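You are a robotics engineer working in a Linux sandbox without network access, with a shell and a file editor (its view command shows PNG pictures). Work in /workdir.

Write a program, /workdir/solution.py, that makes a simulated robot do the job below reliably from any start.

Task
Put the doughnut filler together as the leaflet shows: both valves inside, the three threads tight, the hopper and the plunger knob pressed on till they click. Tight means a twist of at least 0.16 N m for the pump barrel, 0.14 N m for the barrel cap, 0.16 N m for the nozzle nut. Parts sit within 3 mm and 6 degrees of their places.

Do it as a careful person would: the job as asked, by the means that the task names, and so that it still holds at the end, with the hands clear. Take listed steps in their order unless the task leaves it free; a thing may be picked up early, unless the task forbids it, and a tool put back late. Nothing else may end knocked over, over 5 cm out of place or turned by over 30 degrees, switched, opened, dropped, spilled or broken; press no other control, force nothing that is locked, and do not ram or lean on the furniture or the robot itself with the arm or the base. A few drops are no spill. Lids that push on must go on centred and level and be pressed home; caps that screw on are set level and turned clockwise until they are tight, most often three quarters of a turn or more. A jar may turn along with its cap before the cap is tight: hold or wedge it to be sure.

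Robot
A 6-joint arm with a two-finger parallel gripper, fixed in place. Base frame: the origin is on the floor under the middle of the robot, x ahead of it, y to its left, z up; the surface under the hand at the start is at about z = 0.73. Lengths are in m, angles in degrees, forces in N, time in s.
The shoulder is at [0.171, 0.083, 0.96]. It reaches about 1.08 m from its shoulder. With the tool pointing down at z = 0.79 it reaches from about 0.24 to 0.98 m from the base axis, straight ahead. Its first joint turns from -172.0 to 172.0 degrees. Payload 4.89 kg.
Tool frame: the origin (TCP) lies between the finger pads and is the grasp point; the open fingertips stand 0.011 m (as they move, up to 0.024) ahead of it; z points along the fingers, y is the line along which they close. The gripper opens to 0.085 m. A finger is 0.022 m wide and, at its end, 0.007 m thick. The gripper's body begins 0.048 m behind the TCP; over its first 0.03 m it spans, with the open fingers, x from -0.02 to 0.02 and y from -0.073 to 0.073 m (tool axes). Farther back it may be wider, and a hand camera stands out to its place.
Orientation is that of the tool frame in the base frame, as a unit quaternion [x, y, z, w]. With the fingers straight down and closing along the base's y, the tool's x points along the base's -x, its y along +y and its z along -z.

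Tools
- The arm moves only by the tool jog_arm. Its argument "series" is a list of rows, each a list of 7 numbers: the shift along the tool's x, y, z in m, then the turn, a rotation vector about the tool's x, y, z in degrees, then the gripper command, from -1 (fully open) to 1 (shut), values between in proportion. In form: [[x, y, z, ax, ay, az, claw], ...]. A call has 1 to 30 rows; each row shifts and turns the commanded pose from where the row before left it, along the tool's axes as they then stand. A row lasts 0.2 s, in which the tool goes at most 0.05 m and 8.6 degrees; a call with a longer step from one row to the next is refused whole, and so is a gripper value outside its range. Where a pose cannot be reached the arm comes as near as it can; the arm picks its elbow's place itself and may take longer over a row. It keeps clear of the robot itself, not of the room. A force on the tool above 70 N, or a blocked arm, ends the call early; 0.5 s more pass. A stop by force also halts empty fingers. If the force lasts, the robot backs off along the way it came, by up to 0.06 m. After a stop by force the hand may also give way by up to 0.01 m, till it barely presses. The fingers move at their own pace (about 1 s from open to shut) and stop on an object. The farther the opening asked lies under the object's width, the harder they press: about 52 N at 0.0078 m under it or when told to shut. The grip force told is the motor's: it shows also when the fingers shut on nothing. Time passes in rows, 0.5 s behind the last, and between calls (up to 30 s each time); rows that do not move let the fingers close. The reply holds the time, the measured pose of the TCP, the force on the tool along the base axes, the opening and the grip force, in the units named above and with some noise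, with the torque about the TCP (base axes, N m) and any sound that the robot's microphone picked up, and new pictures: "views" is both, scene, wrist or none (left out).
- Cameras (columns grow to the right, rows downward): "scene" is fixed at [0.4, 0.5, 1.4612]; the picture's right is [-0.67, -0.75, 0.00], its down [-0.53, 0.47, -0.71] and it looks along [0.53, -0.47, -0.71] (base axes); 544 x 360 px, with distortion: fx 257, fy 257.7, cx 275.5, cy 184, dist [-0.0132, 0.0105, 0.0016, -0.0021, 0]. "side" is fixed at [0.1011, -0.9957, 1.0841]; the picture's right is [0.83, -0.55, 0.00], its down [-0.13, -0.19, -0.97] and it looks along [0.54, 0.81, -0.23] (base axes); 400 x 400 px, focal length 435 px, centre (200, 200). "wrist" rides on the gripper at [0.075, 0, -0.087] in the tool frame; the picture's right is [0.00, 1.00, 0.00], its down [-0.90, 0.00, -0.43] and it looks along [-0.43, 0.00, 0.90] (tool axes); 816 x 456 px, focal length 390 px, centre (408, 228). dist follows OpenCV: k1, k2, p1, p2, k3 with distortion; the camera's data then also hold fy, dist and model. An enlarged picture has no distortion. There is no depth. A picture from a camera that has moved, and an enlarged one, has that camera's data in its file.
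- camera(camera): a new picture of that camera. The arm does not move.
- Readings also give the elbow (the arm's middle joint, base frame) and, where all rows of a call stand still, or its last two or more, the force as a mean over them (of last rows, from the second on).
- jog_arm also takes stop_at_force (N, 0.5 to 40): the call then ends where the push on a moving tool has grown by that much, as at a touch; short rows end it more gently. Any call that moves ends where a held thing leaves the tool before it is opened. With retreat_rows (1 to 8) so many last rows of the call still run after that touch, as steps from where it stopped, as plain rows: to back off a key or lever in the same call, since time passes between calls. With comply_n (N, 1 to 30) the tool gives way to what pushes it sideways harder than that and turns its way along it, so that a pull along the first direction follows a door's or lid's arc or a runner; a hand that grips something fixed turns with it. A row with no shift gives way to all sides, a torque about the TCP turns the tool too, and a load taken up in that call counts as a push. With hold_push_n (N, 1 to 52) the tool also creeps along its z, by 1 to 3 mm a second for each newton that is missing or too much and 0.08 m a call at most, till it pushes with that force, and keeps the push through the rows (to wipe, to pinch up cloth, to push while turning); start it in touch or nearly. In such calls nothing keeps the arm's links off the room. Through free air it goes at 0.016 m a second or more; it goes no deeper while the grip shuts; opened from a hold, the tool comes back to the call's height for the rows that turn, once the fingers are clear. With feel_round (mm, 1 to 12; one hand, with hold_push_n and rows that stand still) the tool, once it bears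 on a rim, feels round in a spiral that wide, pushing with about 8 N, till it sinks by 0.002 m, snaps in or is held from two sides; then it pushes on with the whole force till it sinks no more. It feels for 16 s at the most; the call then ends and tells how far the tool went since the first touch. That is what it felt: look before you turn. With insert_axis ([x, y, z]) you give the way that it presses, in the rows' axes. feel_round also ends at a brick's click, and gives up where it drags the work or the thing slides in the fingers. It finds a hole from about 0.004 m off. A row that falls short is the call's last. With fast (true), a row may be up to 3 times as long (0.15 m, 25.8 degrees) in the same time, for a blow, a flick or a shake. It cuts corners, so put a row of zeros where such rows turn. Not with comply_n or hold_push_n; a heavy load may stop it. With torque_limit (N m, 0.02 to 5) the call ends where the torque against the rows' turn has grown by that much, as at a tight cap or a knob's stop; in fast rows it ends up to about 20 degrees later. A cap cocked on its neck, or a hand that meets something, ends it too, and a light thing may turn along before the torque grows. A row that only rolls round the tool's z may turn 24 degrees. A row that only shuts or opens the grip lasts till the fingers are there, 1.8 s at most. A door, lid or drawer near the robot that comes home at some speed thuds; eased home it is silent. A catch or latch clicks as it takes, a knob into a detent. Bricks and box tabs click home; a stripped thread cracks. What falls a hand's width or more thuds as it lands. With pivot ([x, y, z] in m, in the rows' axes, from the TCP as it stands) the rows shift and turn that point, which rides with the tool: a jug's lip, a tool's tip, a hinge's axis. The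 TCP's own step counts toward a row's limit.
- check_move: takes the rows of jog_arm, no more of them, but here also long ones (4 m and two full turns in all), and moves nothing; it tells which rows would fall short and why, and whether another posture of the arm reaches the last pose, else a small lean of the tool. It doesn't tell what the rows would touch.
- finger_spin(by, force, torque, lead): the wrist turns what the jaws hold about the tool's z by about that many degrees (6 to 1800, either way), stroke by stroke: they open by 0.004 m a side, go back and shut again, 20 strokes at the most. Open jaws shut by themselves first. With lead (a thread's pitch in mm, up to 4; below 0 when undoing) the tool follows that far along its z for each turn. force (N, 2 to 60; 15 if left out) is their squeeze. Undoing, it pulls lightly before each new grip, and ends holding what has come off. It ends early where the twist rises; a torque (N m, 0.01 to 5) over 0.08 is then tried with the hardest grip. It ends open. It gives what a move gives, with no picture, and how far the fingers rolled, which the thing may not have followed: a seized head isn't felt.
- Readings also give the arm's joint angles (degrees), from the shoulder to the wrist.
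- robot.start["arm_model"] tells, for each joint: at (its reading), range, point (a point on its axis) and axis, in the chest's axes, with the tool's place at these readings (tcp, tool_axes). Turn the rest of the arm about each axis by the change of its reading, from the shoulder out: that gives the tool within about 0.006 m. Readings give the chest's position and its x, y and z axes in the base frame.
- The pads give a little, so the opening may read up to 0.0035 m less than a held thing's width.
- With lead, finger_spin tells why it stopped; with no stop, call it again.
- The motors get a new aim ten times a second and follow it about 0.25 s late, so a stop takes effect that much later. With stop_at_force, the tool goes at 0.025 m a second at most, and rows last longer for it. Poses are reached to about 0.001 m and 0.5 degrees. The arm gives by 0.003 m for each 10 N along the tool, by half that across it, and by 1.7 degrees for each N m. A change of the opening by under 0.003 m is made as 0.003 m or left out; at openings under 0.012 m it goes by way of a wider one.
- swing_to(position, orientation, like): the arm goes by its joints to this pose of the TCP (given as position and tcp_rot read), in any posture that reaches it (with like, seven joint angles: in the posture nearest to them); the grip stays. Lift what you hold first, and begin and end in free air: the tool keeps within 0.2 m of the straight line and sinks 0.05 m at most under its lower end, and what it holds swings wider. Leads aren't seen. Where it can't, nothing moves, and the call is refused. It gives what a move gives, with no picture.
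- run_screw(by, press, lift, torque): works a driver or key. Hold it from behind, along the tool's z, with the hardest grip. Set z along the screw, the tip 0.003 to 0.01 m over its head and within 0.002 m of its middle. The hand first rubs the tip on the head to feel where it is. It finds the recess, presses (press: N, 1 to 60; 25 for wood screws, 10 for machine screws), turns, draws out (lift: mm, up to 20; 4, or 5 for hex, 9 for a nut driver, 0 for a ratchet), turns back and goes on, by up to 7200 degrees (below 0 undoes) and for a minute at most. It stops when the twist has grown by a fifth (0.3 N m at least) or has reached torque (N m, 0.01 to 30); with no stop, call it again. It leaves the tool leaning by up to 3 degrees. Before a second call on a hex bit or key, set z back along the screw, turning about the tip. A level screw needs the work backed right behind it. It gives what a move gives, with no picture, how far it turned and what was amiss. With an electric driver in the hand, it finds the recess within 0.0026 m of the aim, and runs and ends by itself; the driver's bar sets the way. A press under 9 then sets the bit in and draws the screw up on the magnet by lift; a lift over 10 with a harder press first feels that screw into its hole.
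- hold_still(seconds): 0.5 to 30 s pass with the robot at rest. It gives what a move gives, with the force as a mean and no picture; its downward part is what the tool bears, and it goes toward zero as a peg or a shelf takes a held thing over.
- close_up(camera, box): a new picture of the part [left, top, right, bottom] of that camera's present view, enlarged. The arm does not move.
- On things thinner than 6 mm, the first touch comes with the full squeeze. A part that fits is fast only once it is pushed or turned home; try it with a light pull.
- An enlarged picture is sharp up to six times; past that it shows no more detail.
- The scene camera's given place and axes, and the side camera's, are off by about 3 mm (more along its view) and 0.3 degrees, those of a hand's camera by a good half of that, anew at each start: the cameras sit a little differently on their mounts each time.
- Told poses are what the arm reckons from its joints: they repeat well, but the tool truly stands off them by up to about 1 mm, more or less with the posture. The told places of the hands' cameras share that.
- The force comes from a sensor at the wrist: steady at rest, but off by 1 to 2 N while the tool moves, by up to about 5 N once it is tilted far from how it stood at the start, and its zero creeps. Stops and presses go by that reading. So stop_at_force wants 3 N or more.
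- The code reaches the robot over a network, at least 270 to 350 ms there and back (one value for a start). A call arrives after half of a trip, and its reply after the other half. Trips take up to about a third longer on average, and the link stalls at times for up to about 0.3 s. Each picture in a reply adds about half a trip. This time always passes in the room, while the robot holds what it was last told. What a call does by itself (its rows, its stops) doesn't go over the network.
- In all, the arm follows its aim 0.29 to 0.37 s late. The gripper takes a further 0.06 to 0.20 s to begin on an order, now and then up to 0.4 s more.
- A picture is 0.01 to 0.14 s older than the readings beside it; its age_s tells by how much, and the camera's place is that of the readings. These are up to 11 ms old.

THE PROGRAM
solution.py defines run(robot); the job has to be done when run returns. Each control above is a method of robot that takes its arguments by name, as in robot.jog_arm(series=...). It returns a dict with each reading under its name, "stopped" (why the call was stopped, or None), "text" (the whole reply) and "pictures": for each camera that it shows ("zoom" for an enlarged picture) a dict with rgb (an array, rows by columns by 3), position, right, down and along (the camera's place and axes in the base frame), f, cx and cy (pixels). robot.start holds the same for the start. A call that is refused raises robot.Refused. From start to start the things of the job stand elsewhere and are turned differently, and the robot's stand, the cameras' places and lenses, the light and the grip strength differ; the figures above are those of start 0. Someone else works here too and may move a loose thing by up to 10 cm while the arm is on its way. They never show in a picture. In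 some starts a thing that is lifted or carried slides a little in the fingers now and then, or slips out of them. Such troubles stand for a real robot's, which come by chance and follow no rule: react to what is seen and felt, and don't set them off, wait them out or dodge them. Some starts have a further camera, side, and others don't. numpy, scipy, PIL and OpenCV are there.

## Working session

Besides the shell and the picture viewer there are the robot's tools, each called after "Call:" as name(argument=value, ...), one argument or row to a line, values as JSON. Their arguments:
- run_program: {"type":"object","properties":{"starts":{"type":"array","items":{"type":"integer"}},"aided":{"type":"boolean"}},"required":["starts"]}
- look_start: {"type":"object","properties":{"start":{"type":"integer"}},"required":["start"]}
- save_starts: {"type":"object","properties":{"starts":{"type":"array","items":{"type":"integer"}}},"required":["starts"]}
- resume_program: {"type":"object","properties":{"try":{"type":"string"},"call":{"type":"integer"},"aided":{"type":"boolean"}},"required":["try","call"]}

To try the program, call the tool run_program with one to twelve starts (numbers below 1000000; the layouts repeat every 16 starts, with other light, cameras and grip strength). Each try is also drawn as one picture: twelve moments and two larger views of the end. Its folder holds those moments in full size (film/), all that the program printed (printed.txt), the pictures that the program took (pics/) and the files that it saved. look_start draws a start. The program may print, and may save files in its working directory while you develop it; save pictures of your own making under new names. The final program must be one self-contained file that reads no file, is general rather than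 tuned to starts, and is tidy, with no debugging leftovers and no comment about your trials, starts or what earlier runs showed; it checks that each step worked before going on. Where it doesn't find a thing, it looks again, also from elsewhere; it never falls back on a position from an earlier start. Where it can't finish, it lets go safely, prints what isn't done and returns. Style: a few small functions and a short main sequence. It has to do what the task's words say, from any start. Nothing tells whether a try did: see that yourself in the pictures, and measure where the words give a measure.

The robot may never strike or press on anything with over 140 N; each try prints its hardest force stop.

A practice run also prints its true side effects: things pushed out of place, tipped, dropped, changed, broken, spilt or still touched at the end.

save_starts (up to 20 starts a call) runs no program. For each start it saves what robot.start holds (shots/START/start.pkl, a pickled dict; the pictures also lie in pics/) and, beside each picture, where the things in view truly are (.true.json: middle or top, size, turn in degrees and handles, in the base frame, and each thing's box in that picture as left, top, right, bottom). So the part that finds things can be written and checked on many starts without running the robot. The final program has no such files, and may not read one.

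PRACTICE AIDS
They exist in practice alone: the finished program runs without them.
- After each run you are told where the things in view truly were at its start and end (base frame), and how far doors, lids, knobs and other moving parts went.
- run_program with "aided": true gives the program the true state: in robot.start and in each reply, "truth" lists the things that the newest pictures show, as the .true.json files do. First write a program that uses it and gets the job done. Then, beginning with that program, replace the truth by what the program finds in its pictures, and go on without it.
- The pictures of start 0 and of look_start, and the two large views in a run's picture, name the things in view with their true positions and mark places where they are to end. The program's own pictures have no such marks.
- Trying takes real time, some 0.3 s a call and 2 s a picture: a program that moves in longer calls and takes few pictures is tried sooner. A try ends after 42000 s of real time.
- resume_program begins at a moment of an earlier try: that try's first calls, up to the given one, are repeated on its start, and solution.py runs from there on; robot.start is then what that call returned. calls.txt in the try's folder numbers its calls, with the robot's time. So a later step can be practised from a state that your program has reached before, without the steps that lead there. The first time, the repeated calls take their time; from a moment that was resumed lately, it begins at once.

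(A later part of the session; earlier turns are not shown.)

Call:
run_program(
  starts=[201,202,203,204,205,206,207,208],
)

```text
start 201: the program ran to its end; ended at 2121 s after 1192 calls; force stops 0; side effects: none; picture: runs/049_start201/film.png
truly, at the start (base frame, m): filler base middle [0.425, -0.16, 0.76], turned 178.0 degrees; valve middle [0.462, -0.27, 0.748], turned 150.0 degrees; valve middle [0.713, -0.184, 0.748], turned -26.0 degrees; piston middle [0.664, -0.512, 0.791], turned -99.0 degrees; return spring middle [0.64, -0.6, 0.745], turned -167.0 degrees; filling nozzle middle [0.629, -0.249, 0.772], turned 32.0 degrees; hopper lid middle [0.607, 0.23, 0.747], turned -71.0 degrees; pump barrel middle [0.425, -0.473, 0.749], turned -156.0 degrees; barrel cap middle [0.418, -0.339, 0.738], turned -29.0 degrees; plunger knob middle [0.549, -0.289, 0.744], turned 129.0 degrees; nozzle nut middle [0.389, -0.556, 0.738], turned -173.0 degrees; hopper middle [0.614, 0.076, 0.775], turned -147.0 degrees; piston holder middle [0.664, -0.512, 0.741], turned -99.0 degrees; order ticket middle [0.548, -0.668, 0.769], turned -90.0 degrees; ticket holder middle [0.548, -0.668, 0.742], turned -90.0 degrees
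truly, at the end (base frame, m): filler base middle [0.424, -0.16, 0.76], turned 178.0 degrees; valve middle [0.501, -0.162, 0.789], turned 160.0 degrees; valve middle [0.341, -0.157, 0.789], turned -166.0 degrees; piston middle [0.412, -0.159, 0.837], turned -90.0 degrees; return spring middle [0.411, -0.159, 0.866], turned -153.0 degrees; filling nozzle middle [0.341, -0.157, 0.827], turned 102.0 degrees; hopper lid middle [0.5, -0.162, 0.921], turned -119.0 degrees; pump barrel middle [0.412, -0.16, 0.808], turned -131.0 degrees; barrel cap middle [0.412, -0.16, 0.843], turned 60.0 degrees; plunger knob middle [0.412, -0.159, 0.898], turned 129.0 degrees; nozzle nut middle [0.34, -0.157, 0.784], turned -62.0 degrees; hopper middle [0.5, -0.163, 0.846], turned 59.0 degrees; draining board middle [0.643, -0.013, 0.739], turned -90.0 degrees; leaflet middle [0.853, -0.314, 0.863], turned -93.0 degrees
lid: the lid is not where it was

start 202: the program ran to its end; ended at 2424 s after 1323 calls; force stops 0; side effects: none; picture: runs/049_start202/film.png
truly, at the start (base frame, m): filler base middle [0.571, -0.237, 0.76], turned -90.0 degrees; valve middle [0.463, 0.021, 0.748], turned 104.0 degrees; valve middle [0.669, -0.062, 0.748], turned -112.0 degrees; piston middle [0.704, -0.376, 0.791], turned -113.0 degrees; return spring middle [0.568, -0.489, 0.745], turned -139.0 degrees; filling nozzle middle [0.402, -0.233, 0.772], turned 16.0 degrees; hopper lid middle [0.348, 0.143, 0.747], turned -99.0 degrees; pump barrel middle [0.691, -0.228, 0.749], turned 143.0 degrees; barrel cap middle [0.779, -0.555, 0.738], turned 105.0 degrees; plunger knob middle [0.465, -0.346, 0.744], turned 178.0 degrees; nozzle nut middle [0.66, -0.464,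 0.738], turned -10.0 degrees; hopper middle [0.437, -0.071, 0.77], turned -12.0 degrees; piston holder middle [0.704, -0.376, 0.741], turned -113.0 degrees; leaflet middle [0.861, -0.233, 0.863], turned -88.0 degrees; draining board middle [0.598, 0.04, 0.739], turned -90.0 degrees; order ticket middle [0.548, -0.618, 0.769], turned -90.0 degrees
truly, at the end (base frame, m): filler base middle [0.571, -0.236, 0.76], turned -90.0 degrees; piston middle [0.571, -0.248, 0.837], turned -119.0 degrees; return spring middle [0.571, -0.249, 0.866], turned -129.0 degrees; filling nozzle middle [0.572, -0.32, 0.827], turned 26.0 degrees; hopper lid middle [0.571, -0.16, 0.921], turned -29.0 degrees; pump barrel middle [0.571, -0.248, 0.808], turned 177.0 degrees; barrel cap middle [0.571, -0.248, 0.843], turned -168.0 degrees; plunger knob middle [0.571, -0.248, 0.898], turned -162.0 degrees; nozzle nut middle [0.572, -0.32, 0.784], turned 116.0 degrees; hopper middle [0.571, -0.16, 0.846], turned 52.0 degrees; draining board middle [0.598, 0.04, 0.739], turned -90.0 degrees; leaflet middle [0.861, -0.233, 0.863], turned -88.0 degrees; piston holder middle [0.704, -0.376, 0.741], turned -113.0 degrees
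valve: the valve is not where it was

start 203: the program ran to its end; ended at 2214 s after 1091 calls; force stops 0; side effects: none; picture: runs/049_start203/film.png
truly, at the start (base frame, m): filler base middle [0.579, -0.289, 0.76], turned -86.0 degrees; valve middle [0.734, -0.158, 0.748], turned 115.0 degrees; valve middle [0.461, -0.241, 0.748], turned -66.0 degrees; piston middle [0.753, -0.522, 0.791], turned -52.0 degrees; return spring middle [0.74, -0.317, 0.745], turned -140.0 degrees; filling nozzle middle [0.707, -0.372, 0.772], turned 92.0 degrees; hopper lid middle [0.645, 0.126, 0.747], turned 120.0 degrees; pump barrel middle [0.55, -0.506, 0.749], turned -171.0 degrees; barrel cap middle [0.395, -0.276, 0.738], turned -4.0 degrees; plunger knob middle [0.359, -0.441, 0.744], turned -131.0 degrees; nozzle nut middle [0.335, -0.539, 0.738], turned 167.0 degrees; hopper middle [0.406, -0.11, 0.77], turned 160.0 degrees; draining board middle [0.598, -0.06, 0.739], turned -90.0 degrees
truly, at the end (base frame, m): filler base middle [0.579, -0.289, 0.76], turned -86.0 degrees; valve middle [0.586, -0.373, 0.789], turned 84.0 degrees; valve middle [0.574, -0.213, 0.789], turned -56.0 degrees; piston middle [0.58, -0.3, 0.837], turned -42.0 degrees; return spring middle [0.579, -0.3, 0.866], turned -149.0 degrees; filling nozzle middle [0.585, -0.373, 0.827], turned 81.0 degrees; hopper lid middle [0.574, -0.213, 0.921], turned 80.0 degrees; pump barrel middle [0.58, -0.301, 0.808], turned -141.0 degrees; barrel cap middle [0.58, -0.301, 0.843], turned 87.0 degrees; plunger knob middle [0.58, -0.3, 0.898], turned -101.0 degrees; nozzle nut middle [0.585, -0.373, 0.784], turned -96.0 degrees; hopper middle [0.574, -0.213, 0.846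], turned 61.0 degrees; draining board middle [0.598, -0.06, 0.739], turned -90.0 degrees; leaflet middle [0.874, -0.244, 0.863], turned -89.0 degrees

start 204: the program ran to its end; ended at 2385 s after 1206 calls; force stops 0; side effects: none; picture: runs/049_start204/film.png
truly, at the start (base frame, m): filler base middle [0.635, -0.118, 0.76], turned -88.0 degrees; valve middle [0.464, -0.062, 0.748], turned -4.0 degrees; valve middle [0.574, -0.276, 0.748], turned 36.0 degrees; piston middle [0.719, -0.397, 0.791], turned -88.0 degrees; return spring middle [0.656, -0.324, 0.745], turned -37.0 degrees; filling nozzle middle [0.526, -0.171, 0.772], turned 151.0 degrees; hopper lid middle [0.556, 0.259, 0.747], turned -52.0 degrees; pump barrel middle [0.897, -0.42, 0.749], turned -166.0 degrees; barrel cap middle [0.532, -0.479, 0.738], turned 144.0 degrees; plunger knob middle [0.475, -0.263, 0.744], turned 180.0 degrees; nozzle nut middle [0.366, -0.367, 0.738], turned 109.0 degrees; hopper middle [0.731, 0.217, 0.77], turned 124.0 degrees
truly, at the end (base frame, m): filler base middle [0.633, -0.119, 0.76], turned -89.0 degrees; valve middle [0.633, -0.043, 0.789], turned 6.0 degrees; valve middle [0.635, -0.203, 0.789], turned 45.0 degrees; piston middle [0.633, -0.13, 0.837], turned -78.0 degrees; return spring middle [0.634, -0.131, 0.866], turned -26.0 degrees; filling nozzle middle [0.635, -0.203, 0.827], turned 157.0 degrees; hopper lid middle [0.632, -0.042, 0.921], turned -82.0 degrees; pump barrel middle [0.634, -0.131, 0.808], turned 39.0 degrees; barrel cap middle [0.634, -0.131, 0.843], turned -111.0 degrees; plunger knob middle [0.633, -0.13, 0.898], turned -160.0 degrees; nozzle nut middle [0.635, -0.203, 0.784], turned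 -154.0 degrees; hopper middle [0.632, -0.043, 0.846], turned 69.0 degrees; draining board middle [0.648, 0.09, 0.739], turned -90.0 degrees; leaflet middle [0.888, -0.127, 0.863], turned -86.0 degrees
nut: the nut slipped out

start 205: the program ran to its end; ended at 1963 s after 1055 calls; force stops 1, the hardest at 70 N; side effects: none; picture: runs/049_start205/film.png
truly, at the start (base frame, m): filler base middle [0.578, -0.185, 0.76], turned -90.0 degrees; valve middle [0.411, -0.044, 0.748], turned -146.0 degrees; valve middle [0.512, 0.156, 0.748], turned 124.0 degrees; piston middle [0.677, -0.389, 0.791], turned -88.0 degrees; return spring middle [0.561, -0.51, 0.745], turned -19.0 degrees; filling nozzle middle [0.614, -0.512, 0.772], turned 63.0 degrees; hopper lid middle [0.576, 0.251, 0.747], turned 162.0 degrees; pump barrel middle [0.69, -0.228, 0.749], turned -78.0 degrees; barrel cap middle [0.702, -0.14, 0.738], turned 4.0 degrees; plunger knob middle [0.435, -0.443, 0.744], turned -65.0 degrees; nozzle nut middle [0.606, -0.366, 0.738], turned -88.0 degrees; hopper middle [0.389, -0.203, 0.77], turned 78.0 degrees; draining board middle [0.598, 0.04, 0.739], turned -90.0 degrees; leaflet middle [0.859, -0.249, 0.863], turned -86.0 degrees
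truly, at the end (base frame, m): filler base middle [0.578, -0.185, 0.76], turned -90.0 degrees; valve middle [0.578, -0.108, 0.789], turned -176.0 degrees; valve middle [0.578, -0.268, 0.789], turned 84.0 degrees; piston middle [0.578, -0.196, 0.837], turned -79.0 degrees; return spring middle [0.579, -0.197, 0.866], turned 12.0 degrees; filling nozzle middle [0.578, -0.268, 0.827], turned 73.0 degrees; hopper lid middle [0.578, -0.108, 0.921], turned 122.0 degrees; pump barrel middle [0.578, -0.197, 0.808], turned 57.0 degrees; barrel cap middle [0.578, -0.197, 0.843], turned 69.0 degrees; plunger knob middle [0.578, -0.196, 0.898], turned -35.0 degrees; nozzle nut middle [0.578, -0.269, 0.784], turned 99.0 degrees; hopper middle [0.578, -0.109, 0.846], turned 50.0 degrees; draining board middle [0.598, 0.04, 0.739], turned -90.0 degrees; leaflet middle [0.859, -0.249, 0.863], turned -86.0 degrees; piston holder middle [0.677, -0.389, 0.741], turned -88.0 degrees

start 206: the program ran to its end; ended at 2099 s after 1104 calls; force stops 0; side effects: none; picture: runs/049_start206/film.png
truly, at the start (base frame, m): filler base middle [0.626, -0.16, 0.76], turned 88.0 degrees; valve middle [0.743, -0.071, 0.748], turned -66.0 degrees; valve middle [0.769, -0.161, 0.748], turned -14.0 degrees; piston middle [0.715, -0.507, 0.791], turned -87.0 degrees; return spring middle [0.632, -0.338, 0.745], turned 17.0 degrees; filling nozzle middle [0.761, -0.343, 0.772], turned 162.0 degrees; hopper lid middle [0.806, 0.259, 0.747], turned 179.0 degrees; pump barrel middle [0.552, -0.332, 0.749], turned -43.0 degrees; barrel cap middle [0.655, -0.422, 0.738], turned 105.0 degrees; plunger knob middle [0.736, -0.273, 0.744], turned 57.0 degrees; nozzle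 nut middle [0.459, -0.206, 0.738], turned -111.0 degrees; hopper middle [0.72, 0.071, 0.802], turned -114.0 degrees
truly, at the end (base frame, m): filler base middle [0.626, -0.16, 0.76], turned 88.0 degrees; valve middle [0.623, -0.237, 0.789], turned -86.0 degrees; valve middle [0.629, -0.077, 0.79], turned -5.0 degrees; piston middle [0.626, -0.148, 0.837], turned -68.0 degrees; return spring middle [0.626, -0.148, 0.866], turned 27.0 degrees; filling nozzle middle [0.629, -0.076, 0.827], turned 143.0 degrees; hopper lid middle [0.622, -0.236, 0.921], turned 129.0 degrees; pump barrel middle [0.626, -0.148, 0.808], turned -141.0 degrees; barrel cap middle [0.626, -0.148, 0.843], turned -166.0 degrees; plunger knob middle [0.626, -0.148, 0.898], turned 57.0 degrees; nozzle nut middle [0.629, -0.076, 0.784], turned -35.0 degrees; hopper middle [0.623, -0.236, 0.846], turned -150.0 degrees; leaflet middle [0.967, -0.185, 0.863], turned -90.0 degrees; piston holder middle [0.715, -0.507, 0.741], turned -87.0 degrees; draining board middle [0.674, 0.077, 0.739], turned -114.0 degrees

start 207: the program ran to its end; ended at 2044 s after 1138 calls; force stops 0; side effects: none; picture: runs/049_start207/film.png
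truly, at the start (base frame, m): filler base middle [0.555, 0.22, 0.76], turned -152.0 degrees; valve middle [0.496, 0.492, 0.752], turned -94.0 degrees; valve middle [0.72, 0.303, 0.748], turned -46.0 degrees; piston middle [0.86, 0.214, 0.791], turned -31.0 degrees; return spring middle [0.956, 0.236, 0.745], turned 23.0 degrees; filling nozzle middle [0.918, 0.053, 0.772], turned -86.0 degrees; hopper lid middle [0.348, 0.602, 0.747], turned 43.0 degrees; pump barrel middle [0.979, 0.185, 0.749], turned -127.0 degrees; barrel cap middle [0.746, 0.169, 0.738], turned 130.0 degrees; plunger knob middle [0.782, 0.107, 0.744], turned 8.0 degrees; nozzle nut middle [0.711, 0.0, 0.738], turned 153.0 degrees; hopper middle [0.611, 0.488, 0.775], turned 15.0 degrees; draining board middle [0.48, 0.452, 0.739], turned -35.0 degrees; leaflet middle [0.814, 0.482, 0.863], turned -45.0 degrees; piston holder middle [0.86, 0.214, 0.741], turned -31.0 degrees
truly, at the end (base frame, m): filler base middle [0.555, 0.22, 0.76], turned -152.0 degrees; valve middle [0.48, 0.18, 0.789], turned -120.0 degrees; valve middle [0.622, 0.256, 0.789], turned -47.0 degrees; piston middle [0.544, 0.214, 0.837], turned -32.0 degrees; return spring middle [0.543, 0.214, 0.866], turned -17.0 degrees; filling nozzle middle [0.48, 0.181, 0.827], turned -66.0 degrees; hopper lid middle [0.622, 0.256, 0.921], turned 3.0 degrees; pump barrel middle [0.544, 0.215, 0.808], turned -83.0 degrees; barrel cap middle [0.544, 0.215, 0.843], turned -132.0 degrees; plunger knob middle [0.544, 0.214, 0.898], turned 18.0 degrees; nozzle nut middle [0.481, 0.181, 0.784], turned -113.0 degrees; hopper middle [0.622, 0.256, 0.846], turned 98.0 degrees; leaflet middle [0.814, 0.482, 0.863], turned -45.0 degrees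; draining board middle [0.48, 0.452, 0.739], turned -35.0 degrees; piston holder middle [0.86, 0.214, 0.741], turned -31.0 degrees

start 208: the program ran to its end; ended at 1941 s after 1069 calls; force stops 0; side effects: none; picture: runs/049_start208/film.png
truly, at the start (base frame, m): filler base middle [0.576, -0.226, 0.76], turned -24.0 degrees; valve middle [0.779, 0.03, 0.748], turned 116.0 degrees; valve middle [0.687, -0.08, 0.748], turned 26.0 degrees; piston middle [0.734, -0.401, 0.791], turned -105.0 degrees; return spring middle [0.634, -0.546, 0.745], turned -73.0 degrees; filling nozzle middle [0.531, -0.548, 0.772], turned -78.0 degrees; hopper lid middle [0.434, 0.149, 0.747], turned -16.0 degrees; pump barrel middle [0.371, -0.397, 0.749], turned -177.0 degrees; barrel cap middle [0.768, -0.271, 0.738], turned 102.0 degrees; plunger knob middle [0.532, -0.378, 0.744], turned 149.0 degrees; nozzle nut middle [0.812, -0.461, 0.738], turned -2.0 degrees; hopper middle [0.666, 0.129, 0.776], turned 142.0 degrees; piston holder middle [0.734, -0.401, 0.741], turned -105.0 degrees; order ticket middle [0.598, -0.618, 0.769], turned -90.0 degrees; ticket holder middle [0.598, -0.618, 0.742], turned -90.0 degrees
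truly, at the end (base frame, m): filler base middle [0.576, -0.225, 0.76], turned -24.0 degrees; valve middle [0.653, -0.26, 0.789], turned 86.0 degrees; valve middle [0.506, -0.195, 0.789], turned 7.0 degrees; piston middle [0.586, -0.23, 0.837], turned -106.0 degrees; return spring middle [0.586, -0.23, 0.866], turned -24.0 degrees; filling nozzle middle [0.652, -0.259, 0.827], turned -58.0 degrees; hopper lid middle [0.506, -0.194, 0.921], turned -56.0 degrees; pump barrel middle [0.586, -0.23, 0.808], turned -154.0 degrees; barrel cap middle [0.586, -0.23, 0.843], turned 166.0 degrees; plunger knob middle [0.586, -0.23, 0.898], turned 160.0 degrees; nozzle nut middle [0.652, -0.26, 0.784], turned 173.0 degrees; hopper middle [0.506, -0.194, 0.846], turned 36.0 degrees; draining board middle [0.648, 0.04, 0.739], turned -90.0 degrees; piston holder middle [0.734, -0.401, 0.741], turned -105.0 degrees; leaflet middle [0.917, -0.168, 0.863], turned -91.0 degrees
```

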